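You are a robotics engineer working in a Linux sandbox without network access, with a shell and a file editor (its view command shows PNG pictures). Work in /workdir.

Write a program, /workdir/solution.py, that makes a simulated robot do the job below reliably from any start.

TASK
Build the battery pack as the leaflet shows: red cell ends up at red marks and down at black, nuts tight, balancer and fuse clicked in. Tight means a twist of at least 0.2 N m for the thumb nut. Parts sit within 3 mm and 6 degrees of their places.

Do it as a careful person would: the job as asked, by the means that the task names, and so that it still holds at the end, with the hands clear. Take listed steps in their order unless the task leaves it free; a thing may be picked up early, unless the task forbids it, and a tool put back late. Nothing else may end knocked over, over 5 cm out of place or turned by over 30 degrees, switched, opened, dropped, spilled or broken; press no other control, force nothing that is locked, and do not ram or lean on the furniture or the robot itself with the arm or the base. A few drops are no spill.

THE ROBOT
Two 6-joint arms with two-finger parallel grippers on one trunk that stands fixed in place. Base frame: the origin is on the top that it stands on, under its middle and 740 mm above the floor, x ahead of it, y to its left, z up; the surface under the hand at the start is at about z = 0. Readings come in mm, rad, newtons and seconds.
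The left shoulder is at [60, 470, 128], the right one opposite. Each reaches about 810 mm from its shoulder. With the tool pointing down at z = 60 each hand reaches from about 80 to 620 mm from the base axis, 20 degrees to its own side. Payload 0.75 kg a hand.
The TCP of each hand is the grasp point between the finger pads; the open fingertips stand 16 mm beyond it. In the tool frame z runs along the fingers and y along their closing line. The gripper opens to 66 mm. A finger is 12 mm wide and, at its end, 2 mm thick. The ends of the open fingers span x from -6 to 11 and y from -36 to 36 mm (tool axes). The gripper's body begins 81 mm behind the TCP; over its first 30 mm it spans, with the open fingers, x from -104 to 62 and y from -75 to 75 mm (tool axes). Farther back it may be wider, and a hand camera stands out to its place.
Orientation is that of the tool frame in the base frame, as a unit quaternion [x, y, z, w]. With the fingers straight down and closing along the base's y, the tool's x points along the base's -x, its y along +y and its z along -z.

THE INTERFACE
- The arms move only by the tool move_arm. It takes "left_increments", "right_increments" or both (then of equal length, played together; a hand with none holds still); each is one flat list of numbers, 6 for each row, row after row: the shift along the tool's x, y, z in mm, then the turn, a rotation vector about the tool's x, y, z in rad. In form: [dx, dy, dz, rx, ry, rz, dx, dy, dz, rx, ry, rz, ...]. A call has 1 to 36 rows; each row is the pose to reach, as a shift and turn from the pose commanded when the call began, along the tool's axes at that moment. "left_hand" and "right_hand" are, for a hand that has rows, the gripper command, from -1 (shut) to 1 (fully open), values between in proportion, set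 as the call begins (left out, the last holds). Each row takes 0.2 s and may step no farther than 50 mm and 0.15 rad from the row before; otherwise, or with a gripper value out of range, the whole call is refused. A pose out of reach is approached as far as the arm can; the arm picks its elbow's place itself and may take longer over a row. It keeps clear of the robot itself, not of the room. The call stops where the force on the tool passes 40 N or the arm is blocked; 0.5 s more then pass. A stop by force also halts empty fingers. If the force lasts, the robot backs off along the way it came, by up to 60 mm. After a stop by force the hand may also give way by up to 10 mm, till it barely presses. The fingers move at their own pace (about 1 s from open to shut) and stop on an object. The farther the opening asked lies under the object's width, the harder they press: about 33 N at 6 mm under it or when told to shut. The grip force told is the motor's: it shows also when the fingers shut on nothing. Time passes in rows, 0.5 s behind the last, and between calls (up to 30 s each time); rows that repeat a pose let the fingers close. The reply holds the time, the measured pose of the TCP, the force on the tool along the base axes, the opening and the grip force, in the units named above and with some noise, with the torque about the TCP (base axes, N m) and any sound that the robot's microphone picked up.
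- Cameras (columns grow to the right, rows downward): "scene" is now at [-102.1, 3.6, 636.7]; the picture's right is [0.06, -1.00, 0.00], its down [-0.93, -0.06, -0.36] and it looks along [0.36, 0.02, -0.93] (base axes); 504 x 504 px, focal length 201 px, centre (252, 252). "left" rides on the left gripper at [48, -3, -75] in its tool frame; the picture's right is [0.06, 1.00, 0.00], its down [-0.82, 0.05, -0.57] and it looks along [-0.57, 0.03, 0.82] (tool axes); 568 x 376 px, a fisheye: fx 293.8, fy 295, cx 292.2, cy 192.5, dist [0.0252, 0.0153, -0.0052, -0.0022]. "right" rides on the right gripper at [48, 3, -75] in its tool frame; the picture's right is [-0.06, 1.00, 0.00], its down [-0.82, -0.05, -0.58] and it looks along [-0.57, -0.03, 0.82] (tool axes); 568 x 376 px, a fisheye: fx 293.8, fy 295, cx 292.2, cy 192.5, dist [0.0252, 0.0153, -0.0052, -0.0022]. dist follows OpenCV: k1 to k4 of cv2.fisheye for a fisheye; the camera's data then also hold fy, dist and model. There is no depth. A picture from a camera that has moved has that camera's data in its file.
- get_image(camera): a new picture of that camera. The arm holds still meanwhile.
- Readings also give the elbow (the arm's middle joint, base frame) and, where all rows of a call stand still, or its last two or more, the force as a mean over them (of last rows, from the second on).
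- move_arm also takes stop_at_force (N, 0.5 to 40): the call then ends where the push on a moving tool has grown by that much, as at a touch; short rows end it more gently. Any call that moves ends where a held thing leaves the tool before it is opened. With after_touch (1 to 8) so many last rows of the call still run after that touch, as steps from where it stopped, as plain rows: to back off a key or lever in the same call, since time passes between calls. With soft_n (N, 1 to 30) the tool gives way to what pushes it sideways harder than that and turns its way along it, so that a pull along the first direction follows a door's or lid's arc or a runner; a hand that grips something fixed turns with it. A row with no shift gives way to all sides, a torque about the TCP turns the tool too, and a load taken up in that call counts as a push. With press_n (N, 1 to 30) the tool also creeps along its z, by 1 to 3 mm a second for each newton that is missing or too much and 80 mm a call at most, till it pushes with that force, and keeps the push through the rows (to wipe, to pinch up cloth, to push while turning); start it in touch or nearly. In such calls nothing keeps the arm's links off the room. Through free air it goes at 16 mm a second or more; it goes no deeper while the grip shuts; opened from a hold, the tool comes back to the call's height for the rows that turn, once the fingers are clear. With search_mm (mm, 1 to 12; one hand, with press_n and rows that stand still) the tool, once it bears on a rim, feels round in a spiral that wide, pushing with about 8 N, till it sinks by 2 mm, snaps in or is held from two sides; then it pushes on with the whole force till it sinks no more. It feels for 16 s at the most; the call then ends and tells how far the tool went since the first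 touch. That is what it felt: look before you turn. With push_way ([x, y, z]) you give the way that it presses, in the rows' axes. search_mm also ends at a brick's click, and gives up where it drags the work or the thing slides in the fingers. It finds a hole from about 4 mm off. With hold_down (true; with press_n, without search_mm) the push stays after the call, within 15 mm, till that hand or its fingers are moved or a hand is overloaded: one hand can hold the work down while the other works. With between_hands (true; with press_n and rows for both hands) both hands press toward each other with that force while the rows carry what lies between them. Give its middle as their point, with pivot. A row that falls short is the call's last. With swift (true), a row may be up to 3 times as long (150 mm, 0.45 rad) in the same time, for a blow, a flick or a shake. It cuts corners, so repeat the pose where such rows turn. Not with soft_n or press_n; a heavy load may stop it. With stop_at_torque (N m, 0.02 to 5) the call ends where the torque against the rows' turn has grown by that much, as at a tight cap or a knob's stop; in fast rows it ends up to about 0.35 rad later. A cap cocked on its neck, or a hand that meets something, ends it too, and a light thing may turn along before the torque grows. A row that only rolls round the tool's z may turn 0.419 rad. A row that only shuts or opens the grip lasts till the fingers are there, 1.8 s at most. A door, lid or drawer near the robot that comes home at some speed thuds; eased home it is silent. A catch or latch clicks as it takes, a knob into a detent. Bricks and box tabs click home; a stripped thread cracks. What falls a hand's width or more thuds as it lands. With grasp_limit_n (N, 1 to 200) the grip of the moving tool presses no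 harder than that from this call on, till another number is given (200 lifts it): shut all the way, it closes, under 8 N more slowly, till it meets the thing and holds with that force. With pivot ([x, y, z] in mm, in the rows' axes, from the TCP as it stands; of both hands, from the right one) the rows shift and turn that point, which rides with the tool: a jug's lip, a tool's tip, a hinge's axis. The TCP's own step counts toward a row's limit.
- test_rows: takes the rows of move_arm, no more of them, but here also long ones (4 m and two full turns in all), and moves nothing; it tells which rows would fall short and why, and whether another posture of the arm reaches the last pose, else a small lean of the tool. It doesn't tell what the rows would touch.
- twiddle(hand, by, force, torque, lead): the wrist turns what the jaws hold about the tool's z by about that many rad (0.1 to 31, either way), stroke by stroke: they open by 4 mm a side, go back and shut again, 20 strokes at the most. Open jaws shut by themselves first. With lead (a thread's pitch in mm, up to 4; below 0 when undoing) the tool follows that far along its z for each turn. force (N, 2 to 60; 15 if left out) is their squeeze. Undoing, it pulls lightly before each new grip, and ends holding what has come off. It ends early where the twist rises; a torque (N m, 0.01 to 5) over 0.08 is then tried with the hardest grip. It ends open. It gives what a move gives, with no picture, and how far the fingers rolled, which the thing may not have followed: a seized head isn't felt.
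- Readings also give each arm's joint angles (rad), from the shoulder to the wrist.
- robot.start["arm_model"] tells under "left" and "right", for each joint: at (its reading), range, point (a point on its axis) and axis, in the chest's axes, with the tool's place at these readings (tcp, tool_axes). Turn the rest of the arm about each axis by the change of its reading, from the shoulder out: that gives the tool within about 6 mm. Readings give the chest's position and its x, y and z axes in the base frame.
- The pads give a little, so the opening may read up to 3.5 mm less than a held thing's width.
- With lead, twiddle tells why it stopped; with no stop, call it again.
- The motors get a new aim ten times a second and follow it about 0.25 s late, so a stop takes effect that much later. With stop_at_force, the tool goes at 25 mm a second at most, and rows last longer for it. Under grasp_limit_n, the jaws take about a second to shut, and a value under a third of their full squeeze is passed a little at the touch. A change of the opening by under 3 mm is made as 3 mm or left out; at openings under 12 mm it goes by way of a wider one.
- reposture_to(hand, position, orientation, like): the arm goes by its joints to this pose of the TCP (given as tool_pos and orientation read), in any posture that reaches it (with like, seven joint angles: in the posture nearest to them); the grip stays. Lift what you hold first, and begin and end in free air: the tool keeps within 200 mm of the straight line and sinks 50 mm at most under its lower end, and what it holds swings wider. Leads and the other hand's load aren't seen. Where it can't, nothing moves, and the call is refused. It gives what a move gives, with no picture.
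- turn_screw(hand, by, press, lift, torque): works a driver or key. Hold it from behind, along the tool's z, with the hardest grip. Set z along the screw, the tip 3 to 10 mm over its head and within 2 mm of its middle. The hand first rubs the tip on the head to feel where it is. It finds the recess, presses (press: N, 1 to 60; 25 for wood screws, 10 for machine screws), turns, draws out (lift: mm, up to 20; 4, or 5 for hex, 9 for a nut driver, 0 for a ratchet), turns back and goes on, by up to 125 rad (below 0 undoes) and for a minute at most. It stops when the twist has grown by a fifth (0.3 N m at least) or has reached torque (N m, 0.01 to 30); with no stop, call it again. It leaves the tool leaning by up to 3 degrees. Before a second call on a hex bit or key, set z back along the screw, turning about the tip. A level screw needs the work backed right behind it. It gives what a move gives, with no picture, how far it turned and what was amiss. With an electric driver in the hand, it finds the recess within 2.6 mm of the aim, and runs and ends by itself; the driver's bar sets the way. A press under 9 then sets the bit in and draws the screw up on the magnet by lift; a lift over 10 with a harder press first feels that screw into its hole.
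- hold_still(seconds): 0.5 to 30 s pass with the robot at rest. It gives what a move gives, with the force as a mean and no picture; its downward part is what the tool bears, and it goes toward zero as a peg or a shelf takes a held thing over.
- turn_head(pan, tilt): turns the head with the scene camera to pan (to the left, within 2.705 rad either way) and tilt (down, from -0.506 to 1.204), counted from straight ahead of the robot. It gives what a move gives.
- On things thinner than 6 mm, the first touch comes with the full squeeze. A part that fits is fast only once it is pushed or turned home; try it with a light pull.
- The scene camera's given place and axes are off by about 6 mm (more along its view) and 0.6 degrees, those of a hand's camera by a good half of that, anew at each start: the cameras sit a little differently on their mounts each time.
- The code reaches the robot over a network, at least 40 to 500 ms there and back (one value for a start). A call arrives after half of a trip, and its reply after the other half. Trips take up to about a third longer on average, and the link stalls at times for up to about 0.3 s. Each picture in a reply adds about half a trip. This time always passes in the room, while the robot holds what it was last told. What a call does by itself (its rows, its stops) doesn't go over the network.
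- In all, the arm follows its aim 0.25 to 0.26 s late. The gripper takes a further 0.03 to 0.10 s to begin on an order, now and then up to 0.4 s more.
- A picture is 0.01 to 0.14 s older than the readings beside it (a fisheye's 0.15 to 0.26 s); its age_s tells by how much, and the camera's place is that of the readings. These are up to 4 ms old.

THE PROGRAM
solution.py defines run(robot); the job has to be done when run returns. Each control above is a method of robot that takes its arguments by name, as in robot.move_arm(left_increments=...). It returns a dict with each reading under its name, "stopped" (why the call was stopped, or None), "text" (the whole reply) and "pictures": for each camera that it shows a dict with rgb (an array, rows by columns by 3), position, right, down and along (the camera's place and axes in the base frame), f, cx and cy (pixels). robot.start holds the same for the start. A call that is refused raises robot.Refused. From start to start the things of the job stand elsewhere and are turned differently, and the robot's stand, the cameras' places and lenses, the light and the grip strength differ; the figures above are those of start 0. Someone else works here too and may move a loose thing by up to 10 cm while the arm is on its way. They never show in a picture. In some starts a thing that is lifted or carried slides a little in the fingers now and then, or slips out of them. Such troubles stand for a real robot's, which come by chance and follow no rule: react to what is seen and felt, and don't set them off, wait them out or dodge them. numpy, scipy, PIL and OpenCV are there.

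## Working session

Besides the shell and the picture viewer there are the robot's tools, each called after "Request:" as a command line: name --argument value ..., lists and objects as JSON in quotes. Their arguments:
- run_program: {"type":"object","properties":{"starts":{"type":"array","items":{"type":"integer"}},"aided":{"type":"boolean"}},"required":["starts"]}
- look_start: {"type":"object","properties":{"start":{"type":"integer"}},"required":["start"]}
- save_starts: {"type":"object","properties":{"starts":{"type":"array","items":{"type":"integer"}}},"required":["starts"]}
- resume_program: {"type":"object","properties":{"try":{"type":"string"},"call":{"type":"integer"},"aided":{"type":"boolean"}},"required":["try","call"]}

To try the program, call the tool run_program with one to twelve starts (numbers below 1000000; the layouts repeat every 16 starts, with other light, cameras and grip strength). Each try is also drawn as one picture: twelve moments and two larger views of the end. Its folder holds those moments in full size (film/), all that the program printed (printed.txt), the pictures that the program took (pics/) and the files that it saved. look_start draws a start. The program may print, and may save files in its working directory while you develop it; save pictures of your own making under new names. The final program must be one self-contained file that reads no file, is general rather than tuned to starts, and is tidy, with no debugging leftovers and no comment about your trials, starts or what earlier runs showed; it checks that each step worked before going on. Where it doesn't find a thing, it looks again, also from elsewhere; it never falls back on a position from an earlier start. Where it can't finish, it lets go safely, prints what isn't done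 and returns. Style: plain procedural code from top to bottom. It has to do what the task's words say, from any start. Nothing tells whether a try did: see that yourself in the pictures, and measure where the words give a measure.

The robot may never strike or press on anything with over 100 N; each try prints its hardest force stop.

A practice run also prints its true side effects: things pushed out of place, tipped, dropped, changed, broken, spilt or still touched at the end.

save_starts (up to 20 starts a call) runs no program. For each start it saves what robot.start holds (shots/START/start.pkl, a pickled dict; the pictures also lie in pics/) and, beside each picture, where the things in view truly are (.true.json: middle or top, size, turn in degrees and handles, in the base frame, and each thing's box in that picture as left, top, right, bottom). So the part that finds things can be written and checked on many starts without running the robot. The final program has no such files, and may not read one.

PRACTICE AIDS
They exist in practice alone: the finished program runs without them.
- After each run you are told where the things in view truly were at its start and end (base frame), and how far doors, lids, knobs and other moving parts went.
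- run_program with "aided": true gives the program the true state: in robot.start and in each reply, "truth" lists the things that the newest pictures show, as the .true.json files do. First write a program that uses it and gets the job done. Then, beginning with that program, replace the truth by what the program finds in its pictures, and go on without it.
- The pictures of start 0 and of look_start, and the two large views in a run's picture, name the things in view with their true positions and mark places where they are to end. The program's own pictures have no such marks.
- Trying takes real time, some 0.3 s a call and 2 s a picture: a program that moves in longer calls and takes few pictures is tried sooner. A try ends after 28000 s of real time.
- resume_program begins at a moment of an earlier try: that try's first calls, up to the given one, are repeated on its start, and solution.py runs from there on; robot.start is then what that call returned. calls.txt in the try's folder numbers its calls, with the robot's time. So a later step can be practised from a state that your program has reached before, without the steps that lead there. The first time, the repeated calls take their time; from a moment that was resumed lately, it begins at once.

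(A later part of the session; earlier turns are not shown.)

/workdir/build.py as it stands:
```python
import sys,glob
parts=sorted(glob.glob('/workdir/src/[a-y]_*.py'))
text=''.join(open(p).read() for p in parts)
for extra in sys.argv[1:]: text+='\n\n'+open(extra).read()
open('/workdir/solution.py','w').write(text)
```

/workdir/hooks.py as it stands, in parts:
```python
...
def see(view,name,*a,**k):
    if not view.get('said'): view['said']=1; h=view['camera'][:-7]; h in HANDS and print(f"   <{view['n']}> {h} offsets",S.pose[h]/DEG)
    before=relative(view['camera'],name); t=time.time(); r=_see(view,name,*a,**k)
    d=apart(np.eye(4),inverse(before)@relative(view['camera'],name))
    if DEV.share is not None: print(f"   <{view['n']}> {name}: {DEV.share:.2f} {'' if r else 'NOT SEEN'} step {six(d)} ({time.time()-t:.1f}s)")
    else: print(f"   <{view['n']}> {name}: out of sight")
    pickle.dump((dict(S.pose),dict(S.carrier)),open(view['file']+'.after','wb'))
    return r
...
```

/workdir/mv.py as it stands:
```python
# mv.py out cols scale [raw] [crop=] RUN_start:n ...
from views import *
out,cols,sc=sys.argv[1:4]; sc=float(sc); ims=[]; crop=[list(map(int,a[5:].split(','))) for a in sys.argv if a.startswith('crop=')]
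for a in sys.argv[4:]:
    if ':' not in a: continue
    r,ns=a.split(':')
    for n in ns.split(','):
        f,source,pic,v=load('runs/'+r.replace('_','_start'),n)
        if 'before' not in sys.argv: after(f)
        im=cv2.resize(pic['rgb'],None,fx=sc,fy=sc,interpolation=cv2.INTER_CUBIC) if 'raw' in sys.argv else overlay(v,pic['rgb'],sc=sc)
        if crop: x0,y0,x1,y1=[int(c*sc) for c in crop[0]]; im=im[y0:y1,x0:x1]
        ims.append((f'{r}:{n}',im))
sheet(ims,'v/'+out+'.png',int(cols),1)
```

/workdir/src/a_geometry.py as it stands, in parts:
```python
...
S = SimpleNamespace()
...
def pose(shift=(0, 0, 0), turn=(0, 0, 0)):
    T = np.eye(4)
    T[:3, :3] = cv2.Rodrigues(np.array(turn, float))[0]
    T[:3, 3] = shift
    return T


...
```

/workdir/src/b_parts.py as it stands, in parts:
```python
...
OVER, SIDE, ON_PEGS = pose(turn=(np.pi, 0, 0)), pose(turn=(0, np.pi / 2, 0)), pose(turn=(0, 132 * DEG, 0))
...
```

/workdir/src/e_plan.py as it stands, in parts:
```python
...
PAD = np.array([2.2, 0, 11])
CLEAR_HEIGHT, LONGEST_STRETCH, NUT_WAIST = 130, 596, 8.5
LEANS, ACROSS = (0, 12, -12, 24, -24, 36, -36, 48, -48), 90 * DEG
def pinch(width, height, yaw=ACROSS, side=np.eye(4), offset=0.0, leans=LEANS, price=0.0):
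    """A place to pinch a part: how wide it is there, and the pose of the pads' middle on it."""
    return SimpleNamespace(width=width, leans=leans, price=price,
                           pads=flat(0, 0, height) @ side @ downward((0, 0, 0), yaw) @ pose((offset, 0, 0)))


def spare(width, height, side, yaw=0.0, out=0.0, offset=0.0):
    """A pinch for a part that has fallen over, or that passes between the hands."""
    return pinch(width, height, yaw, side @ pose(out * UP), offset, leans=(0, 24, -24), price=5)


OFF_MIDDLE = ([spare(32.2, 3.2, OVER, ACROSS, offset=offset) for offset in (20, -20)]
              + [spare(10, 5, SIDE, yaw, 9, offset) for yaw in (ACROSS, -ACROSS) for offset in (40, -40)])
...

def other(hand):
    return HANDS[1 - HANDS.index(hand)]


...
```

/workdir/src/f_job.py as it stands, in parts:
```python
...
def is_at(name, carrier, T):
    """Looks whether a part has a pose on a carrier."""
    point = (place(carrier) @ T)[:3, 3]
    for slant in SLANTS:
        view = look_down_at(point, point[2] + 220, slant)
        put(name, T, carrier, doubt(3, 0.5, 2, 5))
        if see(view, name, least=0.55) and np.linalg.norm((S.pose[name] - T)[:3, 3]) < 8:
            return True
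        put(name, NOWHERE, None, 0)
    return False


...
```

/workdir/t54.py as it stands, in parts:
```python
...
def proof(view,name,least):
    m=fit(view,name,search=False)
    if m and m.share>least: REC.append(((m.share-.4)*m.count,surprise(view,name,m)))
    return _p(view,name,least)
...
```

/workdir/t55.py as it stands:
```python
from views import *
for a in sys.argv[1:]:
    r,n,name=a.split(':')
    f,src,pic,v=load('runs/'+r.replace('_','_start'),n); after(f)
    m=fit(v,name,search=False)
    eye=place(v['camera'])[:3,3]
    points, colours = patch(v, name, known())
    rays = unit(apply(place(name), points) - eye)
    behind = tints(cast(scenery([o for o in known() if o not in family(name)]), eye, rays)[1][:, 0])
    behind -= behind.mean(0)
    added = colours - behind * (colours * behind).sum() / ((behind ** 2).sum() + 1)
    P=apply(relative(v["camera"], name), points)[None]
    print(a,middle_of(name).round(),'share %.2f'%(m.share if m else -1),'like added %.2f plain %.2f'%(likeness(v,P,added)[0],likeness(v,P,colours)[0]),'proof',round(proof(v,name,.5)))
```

```bash
cd /workdir && export OMP_NUM_THREADS=1 && cp -r src src_old13 && python3 - <<'EOF'
import re
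p='src/e_plan.py'; s=open(p).read()
old=s[s.index('OFF_MIDDLE = '):s.index('def other(hand)')]
new='''def both_ways(width, height, side, yaw=0.0, **more):
    return [spare(width, height, side, yaw + turn, **more) for turn in (0, np.pi)]


OFF_MIDDLE = (both_ways(10, 5, SIDE, ACROSS, out=9, offset=40) + both_ways(10, 5, SIDE, ACROSS, out=9, offset=-40)
              + [spare(32.2, 3.2, OVER, ACROSS, offset=offset) for offset in (20, -20)])
PINCHES = {
    "cell": [pinch(21, 48), pinch(21, 22, side=OVER), pinch(21, 57, price=3), pinch(21, 13, side=OVER, price=3),
             spare(21, 18, SIDE), spare(21, 52, SIDE)],
    "frame": [pinch(32.3, 6.8)] + OFF_MIDDLE,
    "bar": [pinch(32.2, 6.8)] + OFF_MIDDLE,
    "link": [pinch(16, 8.5), pinch(23.6, 9.3, yaw=0, price=2), spare(43.5, 1.3, OVER), spare(16, 4, OVER, ACROSS),
             spare(43.5, 1.3, SIDE), spare(23.6, 9, SIDE), spare(13.7, 7.1, SIDE, ACROSS)],
    "nut": [pinch(25.8, NUT_WAIST, offset=PAD[0], leans=(0,)), spare(25.8, 7, OVER), *both_ways(14, 7, SIDE, ACROSS, out=1)],
    "balancer": [pinch(14, 31), pinch(44, 31, yaw=0), pinch(14, 31, offset=9, price=2), pinch(14, 31, offset=-9, price=2),
                 spare(44, 19, OVER), spare(14, 19, OVER, ACROSS), *both_ways(44, 19, SIDE, out=1),
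                 *both_ways(39, 19.5, SIDE, ACROSS, out=1)],
    "fuse": [pinch(12, 23), pinch(29, 23, yaw=0), spare(29, 18, OVER), spare(12, 18, OVER, ACROSS),
             *both_ways(29, 18, SIDE, out=1.5), *both_ways(31, 15.5, SIDE, ACROSS, out=1.5)],
}


'''
s=s.replace(old,new); open(p,'w').write(s)
p='src/f_job.py'; s=open(p).read()
s=s.replace('''        if see(view, name, least=0.55) and np.linalg.norm((S.pose[name] - T)[:3, 3]) < 8:''','''        if see(view, name, least=0.55) and np.linalg.norm((S.pose[name] - T)[:3, 3]) < 8 and proof(view, name, 0.5):''')
open(p,'w').write(s)
EOF
sed -i '/^    G=grips_of/,$d' t56.py; (timeout 250 python3 t52.py nut 0 4 7 &  python3 t56.py 037_100:nut_2 037_101:balancer 037_103:balancer 037_104:balancer 037_105:fuse; wait)
```

```text
0 nutO:r26/5>l26/0 nutS:r14/5>l26/0 nutS:r14/5>l26/0 nutO:NONE nutS:r14/5>l26/5>r26/0 nutS:r14/5>l26/5>r26/0 5.7
037_100:nut_2 49 [ 408. -357.   13.] [1.  0.2 0. ] None
   pick 14 5.0 [[inf, inf], [0.4, inf]]
   pick 14 5.0 [[inf, inf], [0.3, inf]]
   pick 14 7.0 [[inf, inf], [0.4, inf]]
   pick 14 7.0 [[inf, inf], [0.4, inf]]
   pick 14 7.0 [[inf, inf], [0.3, inf]]
   pick 14 7.0 [[inf, inf], [0.3, inf]]
   r14/5>l26/0 0.8
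037_101:balancer 37 [ 273. -217.   15.] [-0.7 -0.7  0. ] parts tray
   NONE 4.7
037_103:balancer 37 [ 388. -212.    7.] [-1.   0.2 -0. ] None
   pick 39 7.0 [[inf, inf], [0.8, inf]]
   r39/7>l44/1 5.2
037_104:balancer 118 [ 213. -167.    7.] [ 1.   0.2 -0. ] None
   pick 39 7.0 [[inf, inf], [1.4, inf]]
   pick 39 7.0 [[inf, inf], [1.2, inf]]
   r39/7>l44/0 6.2
037_105:fuse 144 [ 250. -238.   13.] [-0.9 -0.4 -0. ] parts tray
   pick 31 5.0 [[inf, inf], [0.3, inf]]
   pick 31 5.0 [[inf, inf], [0.8, inf]]
   pick 31 7.0 [[inf, inf], [0.5, inf]]
   pick 31 7.0 [[inf, inf], [0.9, inf]]
   pick 31 7.0 [[inf, inf], [0.7, inf]]
   pick 31 7.0 [[inf, inf], [1.3, inf]]
   r31/5>l29/0 4.1
4 nutO:r26/5>l26/0 nutS:r14/5>l26/0 nutS:r14/5>l26/0 nutO:NONE nutS:r14/5>l26/5>r26/0 nutS:r14/5>l26/5>r26/0 5.1
7 nutO:r26/5>l26/0 nutS:r14/5>l26/0 nutS:r14/5>l26/0 nutO:NONE nutS:r14/5>l26/5>r26/0 nutS:r14/5>l26/5>r26/0 3.3
```

```bash
cd /workdir && export OMP_NUM_THREADS=1 && A="037_103:37:balancer 037_103:45:balancer 037_101:37:balancer 037_110:35:balancer 037_110:38:balancer 037_110:40:balancer 037_110:23:balancer 037_103:25:balancer 037_110:49:balancer 037_110:53:balancer"; python3 t55.py $A; for c in BRASS TAB; do sed -i -E "s/slab\(4, 30, \(0, 12\), [A-Z]+\)/slab(4, 30, (0, 12), $c)/" src/b_parts.py; echo $c; python3 t55.py $A; done; python3 mv.py a 3 1.4 037_110:38,40,49,53 037_103:43,47
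```

```text
037_103:37:balancer [ 388. -212.    7.] share 0.59 like added 0.59 plain 0.59 proof 34
037_103:45:balancer [ 383. -212.    7.] share 0.55 like added 0.57 plain 0.57 proof 28
037_101:37:balancer [ 273. -217.   15.] share 0.81 like added 0.44 plain 0.44 proof 58
037_110:35:balancer [ 197. -229.   14.] share 0.74 like added 0.45 plain 0.61 proof 77
037_110:38:balancer [ 197. -230.   14.] share 0.73 like added 0.48 plain 0.59 proof 69
037_110:40:balancer [ 196. -229.   14.] share 0.73 like added 0.48 plain 0.56 proof 67
037_110:23:balancer [ 262. -249.  149.] share 0.80 like added 0.54 plain 0.62 proof 39
037_103:25:balancer [ 245. -184.  148.] share 0.90 like added 0.54 plain 0.65 proof 59
037_110:49:balancer [210.  -0. 229.] share 0.62 like added 0.59 plain 0.60 proof 35
037_110:53:balancer [211.   1. 228.] share 0.64 like added 0.70 plain 0.72 proof 32
BRASS
037_103:37:balancer [ 388. -212.    7.] share 0.67 like added 0.72 plain 0.72 proof 45
037_103:45:balancer [ 383. -212.    7.] share 0.59 like added 0.73 plain 0.73 proof 37
037_101:37:balancer [ 273. -217.   15.] share 0.65 like added 0.70 plain 0.70 proof 38
037_110:35:balancer [ 197. -229.   14.] share 0.74 like added 0.66 plain 0.78 proof 78
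037_110:38:balancer [ 197. -230.   14.] share 0.71 like added 0.66 plain 0.74 proof 68
037_110:40:balancer [ 196. -229.   14.] share 0.71 like added 0.67 plain 0.73 proof 69
037_110:23:balancer [ 262. -249.  149.] share 0.80 like added 0.54 plain 0.62 proof 39
037_103:25:balancer [ 245. -184.  148.] share 0.90 like added 0.54 plain 0.65 proof 59
037_110:49:balancer [210.  -0. 229.] share 0.71 like added 0.77 plain 0.78 proof 48
037_110:53:balancer [211.   1. 228.] share 0.64 like added 0.70 plain 0.72 proof 32
TAB
037_103:37:balancer [ 388. -212.    7.] share 0.60 like added 0.69 plain 0.69 proof 37
037_103:45:balancer [ 383. -212.    7.] share 0.58 like added 0.70 plain 0.70 proof 35
037_101:37:balancer [ 273. -217.   15.] share 0.81 like added 0.70 plain 0.70 proof 60
037_110:35:balancer [ 197. -229.   14.] share 0.75 like added 0.62 plain 0.75 proof 80
037_110:38:balancer [ 197. -230.   14.] share 0.74 like added 0.64 plain 0.73 proof 70
037_110:40:balancer [ 196. -229.   14.] share 0.76 like added 0.64 plain 0.70 proof 74
037_110:23:balancer [ 262. -249.  149.] share 0.80 like added 0.54 plain 0.62 proof 39
037_103:25:balancer [ 245. -184.  148.] share 0.90 like added 0.54 plain 0.65 proof 59
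037_110:49:balancer [210.  -0. 229.] share 0.66 like added 0.73 plain 0.74 proof 41
037_110:53:balancer [211.   1. 228.] share 0.64 like added 0.70 plain 0.72 proof 32
```

View /workdir/v/a.png

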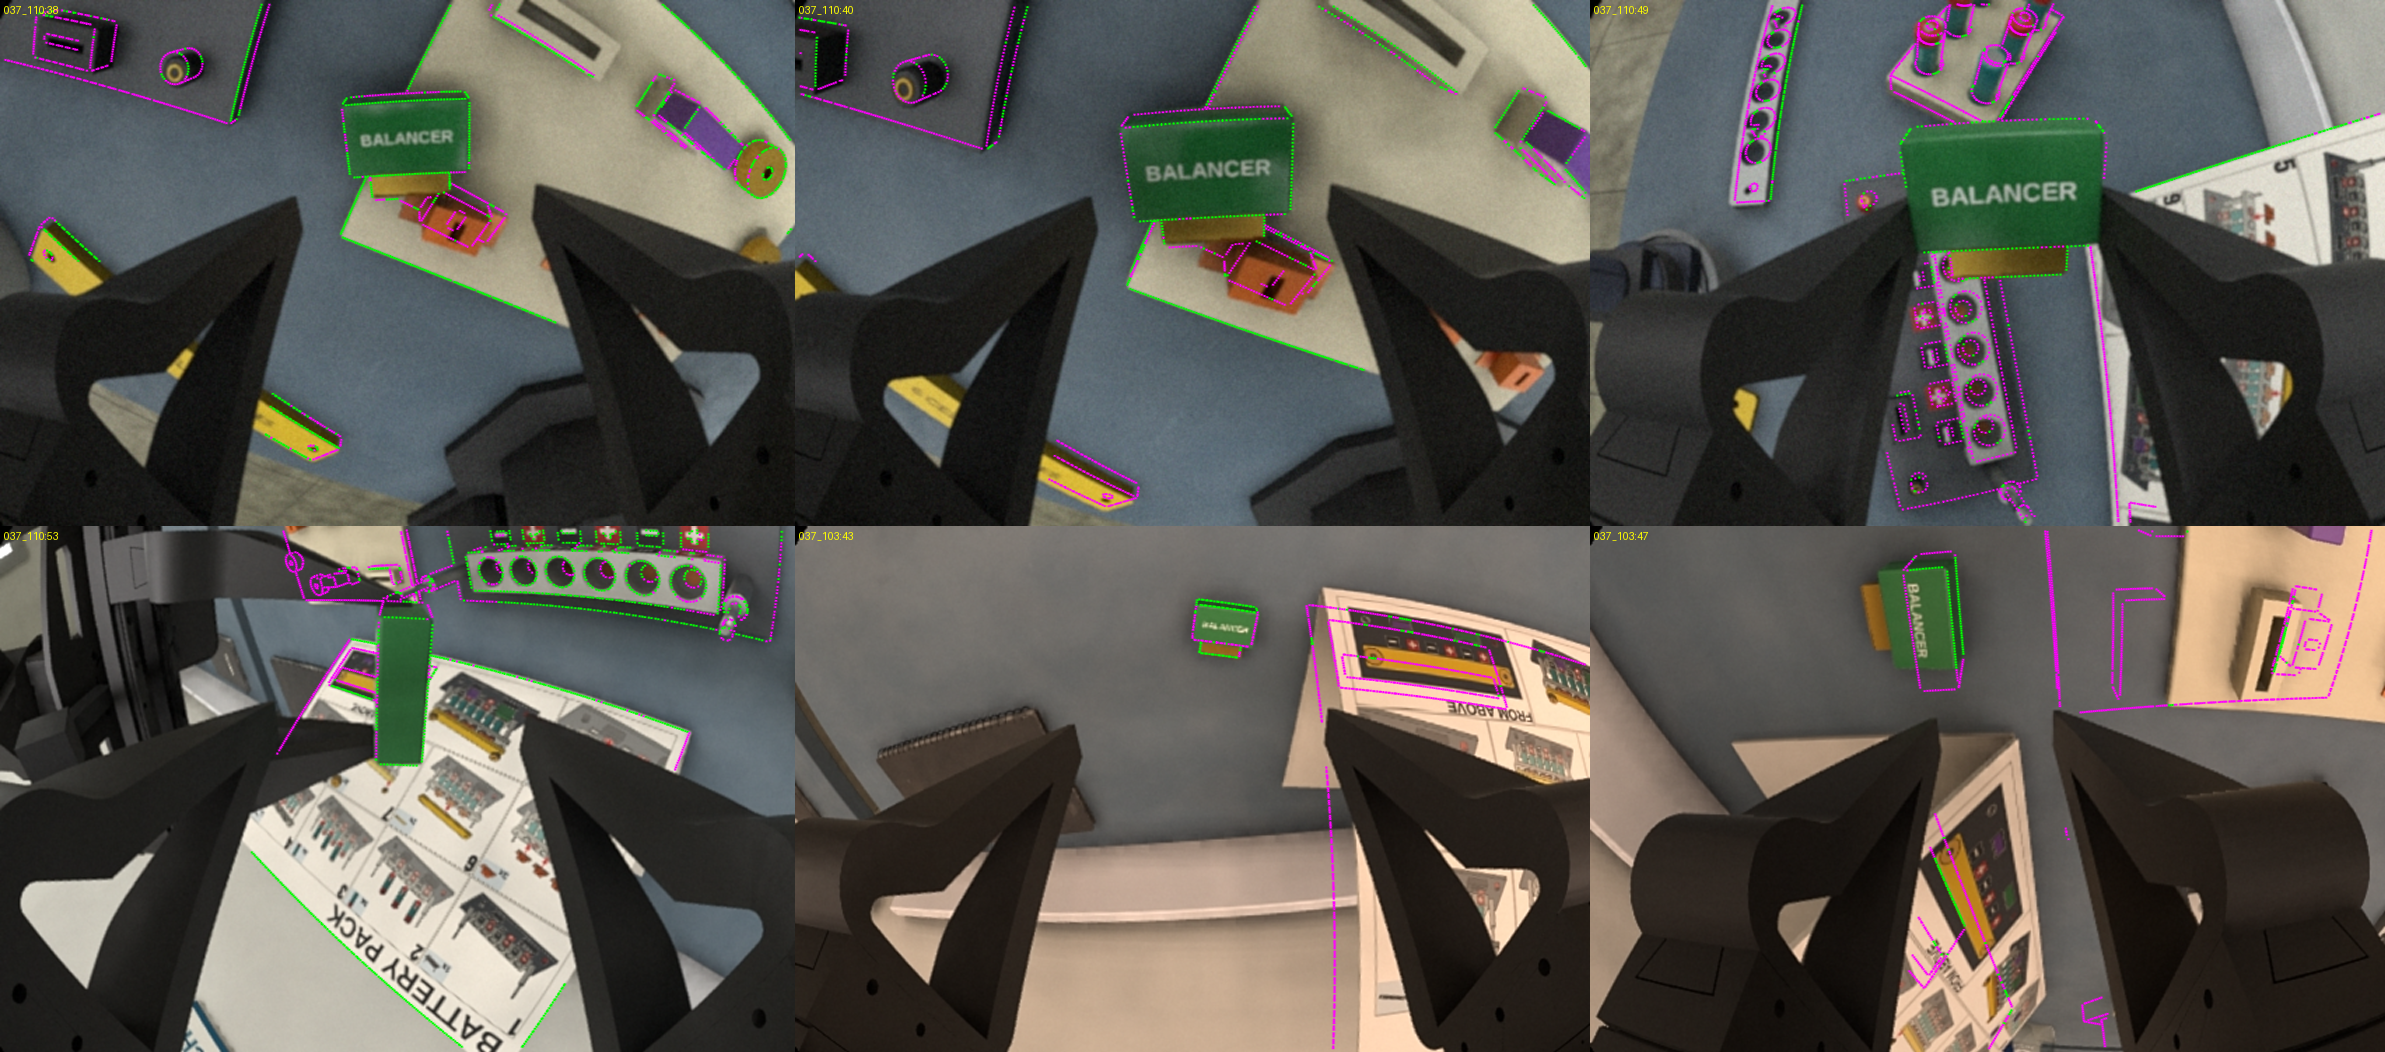

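```bash
cd /workdir && export OMP_NUM_THREADS=1 && sed -i -E "s/slab\(4, 30, \(0, 12\), [A-Z]+\)/slab(4, 30, (0, 12), BRASS)/" src/b_parts.py && sed -i "s/r,n,name=a.split(':')/r,n,name=a.split(':'); name=name.replace('_',' ')/" t55.py && python3 t55.py 037_104:10:cell_1 037_104:10:cell_3 037_104:10:cell_4 037_104:10:cell_6 037_104:10:frame 037_104:8:link_1 037_104:8:nut_1 037_104:8:balancer 037_101:8:fuse 037_102:8:fuse 037_105:8:fuse 037_106:8:balancer 037_106:10:cell_2 037_101:10:cell_5; head -30 mock.py; (timeout 280 python3 t3.py 0 5 9 & timeout 280 python3 mock.py 3 0 | tail -5; wait); python3 -m pyflakes solution.py 2>/dev/null | head
```

```text
037_104:10:cell_1 [130. 205.  39.] share 0.97 like added 0.66 plain 0.64 proof 58
037_104:10:cell_3 [156. 306.  40.] share 0.79 like added 0.46 plain 0.48 proof 36
037_104:10:cell_4 [184. 191.  39.] share 0.89 like added 0.48 plain 0.46 proof 46
037_104:10:cell_6 [210. 292.  39.] share 0.96 like added 0.72 plain 0.71 proof 58
037_104:10:frame [  9. 217.  12.] share 0.99 like added 0.57 plain 0.57 proof 47
037_104:8:link_1 [ 212. -395.   15.] share 0.98 like added 0.64 plain 0.64 proof 63
037_104:8:nut_1 [ 300. -363.   15.] share 0.97 like added 0.76 plain 0.76 proof 43
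037_104:8:balancer [ 282. -243.   29.] share 0.83 like added 0.65 plain 0.67 proof 10
037_101:8:fuse [ 302. -252.   25.] share 1.00 like added 0.75 plain 0.75 proof 31
037_102:8:fuse [ 234. -199.   25.] share 1.00 like added 0.79 plain 0.80 proof 20
037_105:8:fuse [ 247. -264.   25.] share 0.94 like added 0.76 plain 0.76 proof 28
037_106:8:balancer [ 301. -164.   29.] share 0.80 like added 0.64 plain 0.65 proof 14
037_106:10:cell_2 [225. 309.  39.] share 1.00 like added 0.66 plain 0.62 proof 53
037_101:10:cell_5 [189. 275.  39.] share 0.98 like added 0.71 plain 0.68 proof 48
"""kinematic stand-in for the robot: python3 mock.py layout [first_step] [event ...]"""
import sys,os,pickle,copy,time,types,numpy as np,cv2
os.chdir('/workdir')
import t3 as W
from scipy.spatial.transform import Rotation
k=int(sys.argv[1]); first=int(sys.argv[2]); EVENTS=sys.argv[3:]
W.setup(k); WS=W.S; rng=np.random.default_rng(k)
for h in W.HANDS: WS.pose[h]=rng.normal(size=6)*np.array([.3,.4,.5,1.5,1.5,1.5])*W.DEG
for n in W.CELLS: W.carry(n,'cell tray')
for n in W.LINKS+W.NUTS+['balancer','fuse']: W.carry(n,'parts tray')
class Refused(Exception): pass
class Robot:
    Refused=Refused
    def __init__(s):
        s.s0=pickle.load(open(f'shots/{k}/start.pkl','rb')); s.aim=dict(WS.joints); s.t=0; s.held={}; s.rays={}; s.tq={h:0 for h in W.HANDS}; s.z={}
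        s.start=dict(s.s0); s.start['pictures']={c:s.render(c) for c in('scene','left','right')}
    def render(s,c):
        p=dict(s.s0['pictures'][c]); T=W.place(c+' camera'); H,Wd=p['rgb'].shape[:2]
        if c not in s.rays: s.rays[c]=W.to_rays(p,np.stack(np.meshgrid(np.arange(Wd),np.arange(H)),-1).reshape(-1,2))
        col=W.cast(W.scenery(W.known()),T[:3,3],s.rays[c]@T[:3,:3].T)[1][:,0].reshape(H,Wd,3)
        im=np.ascontiguousarray(np.clip(col,0,255).astype(np.uint8))
        if c!='scene':
            for side in(1,-1):
                px=W.to_pixels(p,W.apply(W.inverse(WS.pose[c+' camera']),(lambda o:np.vstack([np.linspace(a,b,12) for a,b in zip(o,o[1:])]))(W.finger_outline(side,WS.gap[c]))))
                cv2.fillPoly(im,[np.int32(np.r_[px,[[side*2000,2000],[side*2000,px[0,1]]]]*16)],(35,35,35),cv2.LINE_AA,4)
        p['rgb']=cv2.GaussianBlur(im,(0,0),.7); return p
    def reply(s,stopped=None,**more):
        r=dict(stopped=stopped,time_s=round(s.t,1),text='',**more)
        for h in W.HANDS:
            T=W.forward(h,WS.joints[h])[0]; j=np.zeros(7); j[W.JOINTS]=WS.joints[h]
0 True cel:l21/0 cel:l21/0 cel:l21/0 cel:l21/0 cel:l21/0 cel:l21/0>r21/0 fra:l32/0 lin:r16/2 lin:r16/0 lin:r16/0 bar:r32/1 nut:relay(229,6,109)l26/0 nut:r26/0 bal:r14/1 fus:r12/0 12.9
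5 True cel:l21/0 cel:l21/0 cel:l21/0 cel:l21/0 cel:l21/1 cel:l21/0>r21/0 fra:l32/0 lin:r16/1 lin:r16/0 lin:r16/0 bar:r32/0 nut:relay(227,-1,109)l26/0 nut:r26/0 bal:r14/0 fus:r12/0 20.2
9 True cel:l21/0 cel:l21/0 cel:l21/0 cel:l21/0 cel:l21/0 cel:l21/0>r21/0 fra:l32/0 lin:r16/1 lin:r16/0 lin:r16/0 bar:r32/0 nut:relay(237,-9,109)l26/0 nut:r26/0 bal:r44/1 fus:r29/0 16.5
   [207] move l r2  t=356.8 p=[180.9, -179.0, 31.6] F=[0, 0, 0] gap=32.0  
   [208] move l r4  t=358.4 p=[180.9, -178.8, 17.7] F=[0, 0, 0] gap=32.0  
   [209] move l r2 {'left_hand': -1.0} t=359.6 p=[180.9, -178.8, 17.7] F=[0, 0, 0] gap=15.0  
   [210] move l r5  t=361.4 p=[180.8, -179.2, 42.7] F=[0, 0, 0] gap=15.0  
   [211] move l r4  t=363.0 p=[180.7, -180.7, 139.3] F=[0, 0, 0] gap=15.0  
```

```bash
cd /workdir && export OMP_NUM_THREADS=1 && python3 build.py && python3 - <<'EOF'
import ast,re,builtins
s=open('solution.py').read(); t=ast.parse(s)
names=[]
for n in t.body:
    if isinstance(n,(ast.FunctionDef,ast.ClassDef)): names.append(n.name)
    elif isinstance(n,ast.Assign): names+=[x.id for tg in n.targets for x in ast.walk(tg) if isinstance(x,ast.Name)]
    elif isinstance(n,(ast.Import,ast.ImportFrom)): names+=[a.asname or a.name for a in n.names]
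loads=[x.id for x in ast.walk(t) if isinstance(x,ast.Name) and isinstance(x.ctx,ast.Load)]
print('unused',[n for n in names if n not in loads],'dups',{n for n in names if names.count(n)>1})
stores={x.id for x in ast.walk(t) if isinstance(x,ast.Name) and isinstance(x.ctx,ast.Store)}|{a.arg for x in ast.walk(t) if isinstance(x,ast.arguments) for a in x.args+([x.vararg] if x.vararg else [])+([x.kwarg] if x.kwarg else [])}|{x.name for x in ast.walk(t) if isinstance(x,(ast.FunctionDef,ast.ExceptHandler))}
print('undefined',{n for n in loads if n not in names and n not in stores and not hasattr(builtins,n)})
print('long',[i+1 for i,l in enumerate(s.split('\n')) if len(l)>135], 'open(' in s, len(s.split('\n')))
EOF
sed -n 1,40p solution.py; cp solution.py solution_038.py; cp -r src src_old14
```

```text
unused ['run'] dups set()
undefined set()
long [] False 1961
import itertools
from types import SimpleNamespace

import cv2
import numpy as np
from scipy.spatial.transform import Rotation

S = SimpleNamespace()
HANDS = ("left", "right")
UP = np.array([0.0, 0.0, 1.0])
DEG = np.pi / 180


class Setback(Exception):
    """A step went wrong: why, and which thing, if any, has to be looked for."""

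    def __init__(self, why, lost=None):
        super().__init__(why)
        self.lost = lost


# ---------------------------------------------------------------- poses (4 x 4, mm and rad)

def pose(shift=(0, 0, 0), turn=(0, 0, 0)):
    T = np.eye(4)
    T[:3, :3] = cv2.Rodrigues(np.array(turn, float))[0]
    T[:3, 3] = shift
    return T


def flat(x, y, z, yaw=0.0):
    return pose((x, y, z), (0, 0, yaw))


def inverse(T):
    return np.linalg.inv(T)


def apply(T, points):
    return np.asarray(points, float) @ T[:3, :3].T + T[:3, 3]
```

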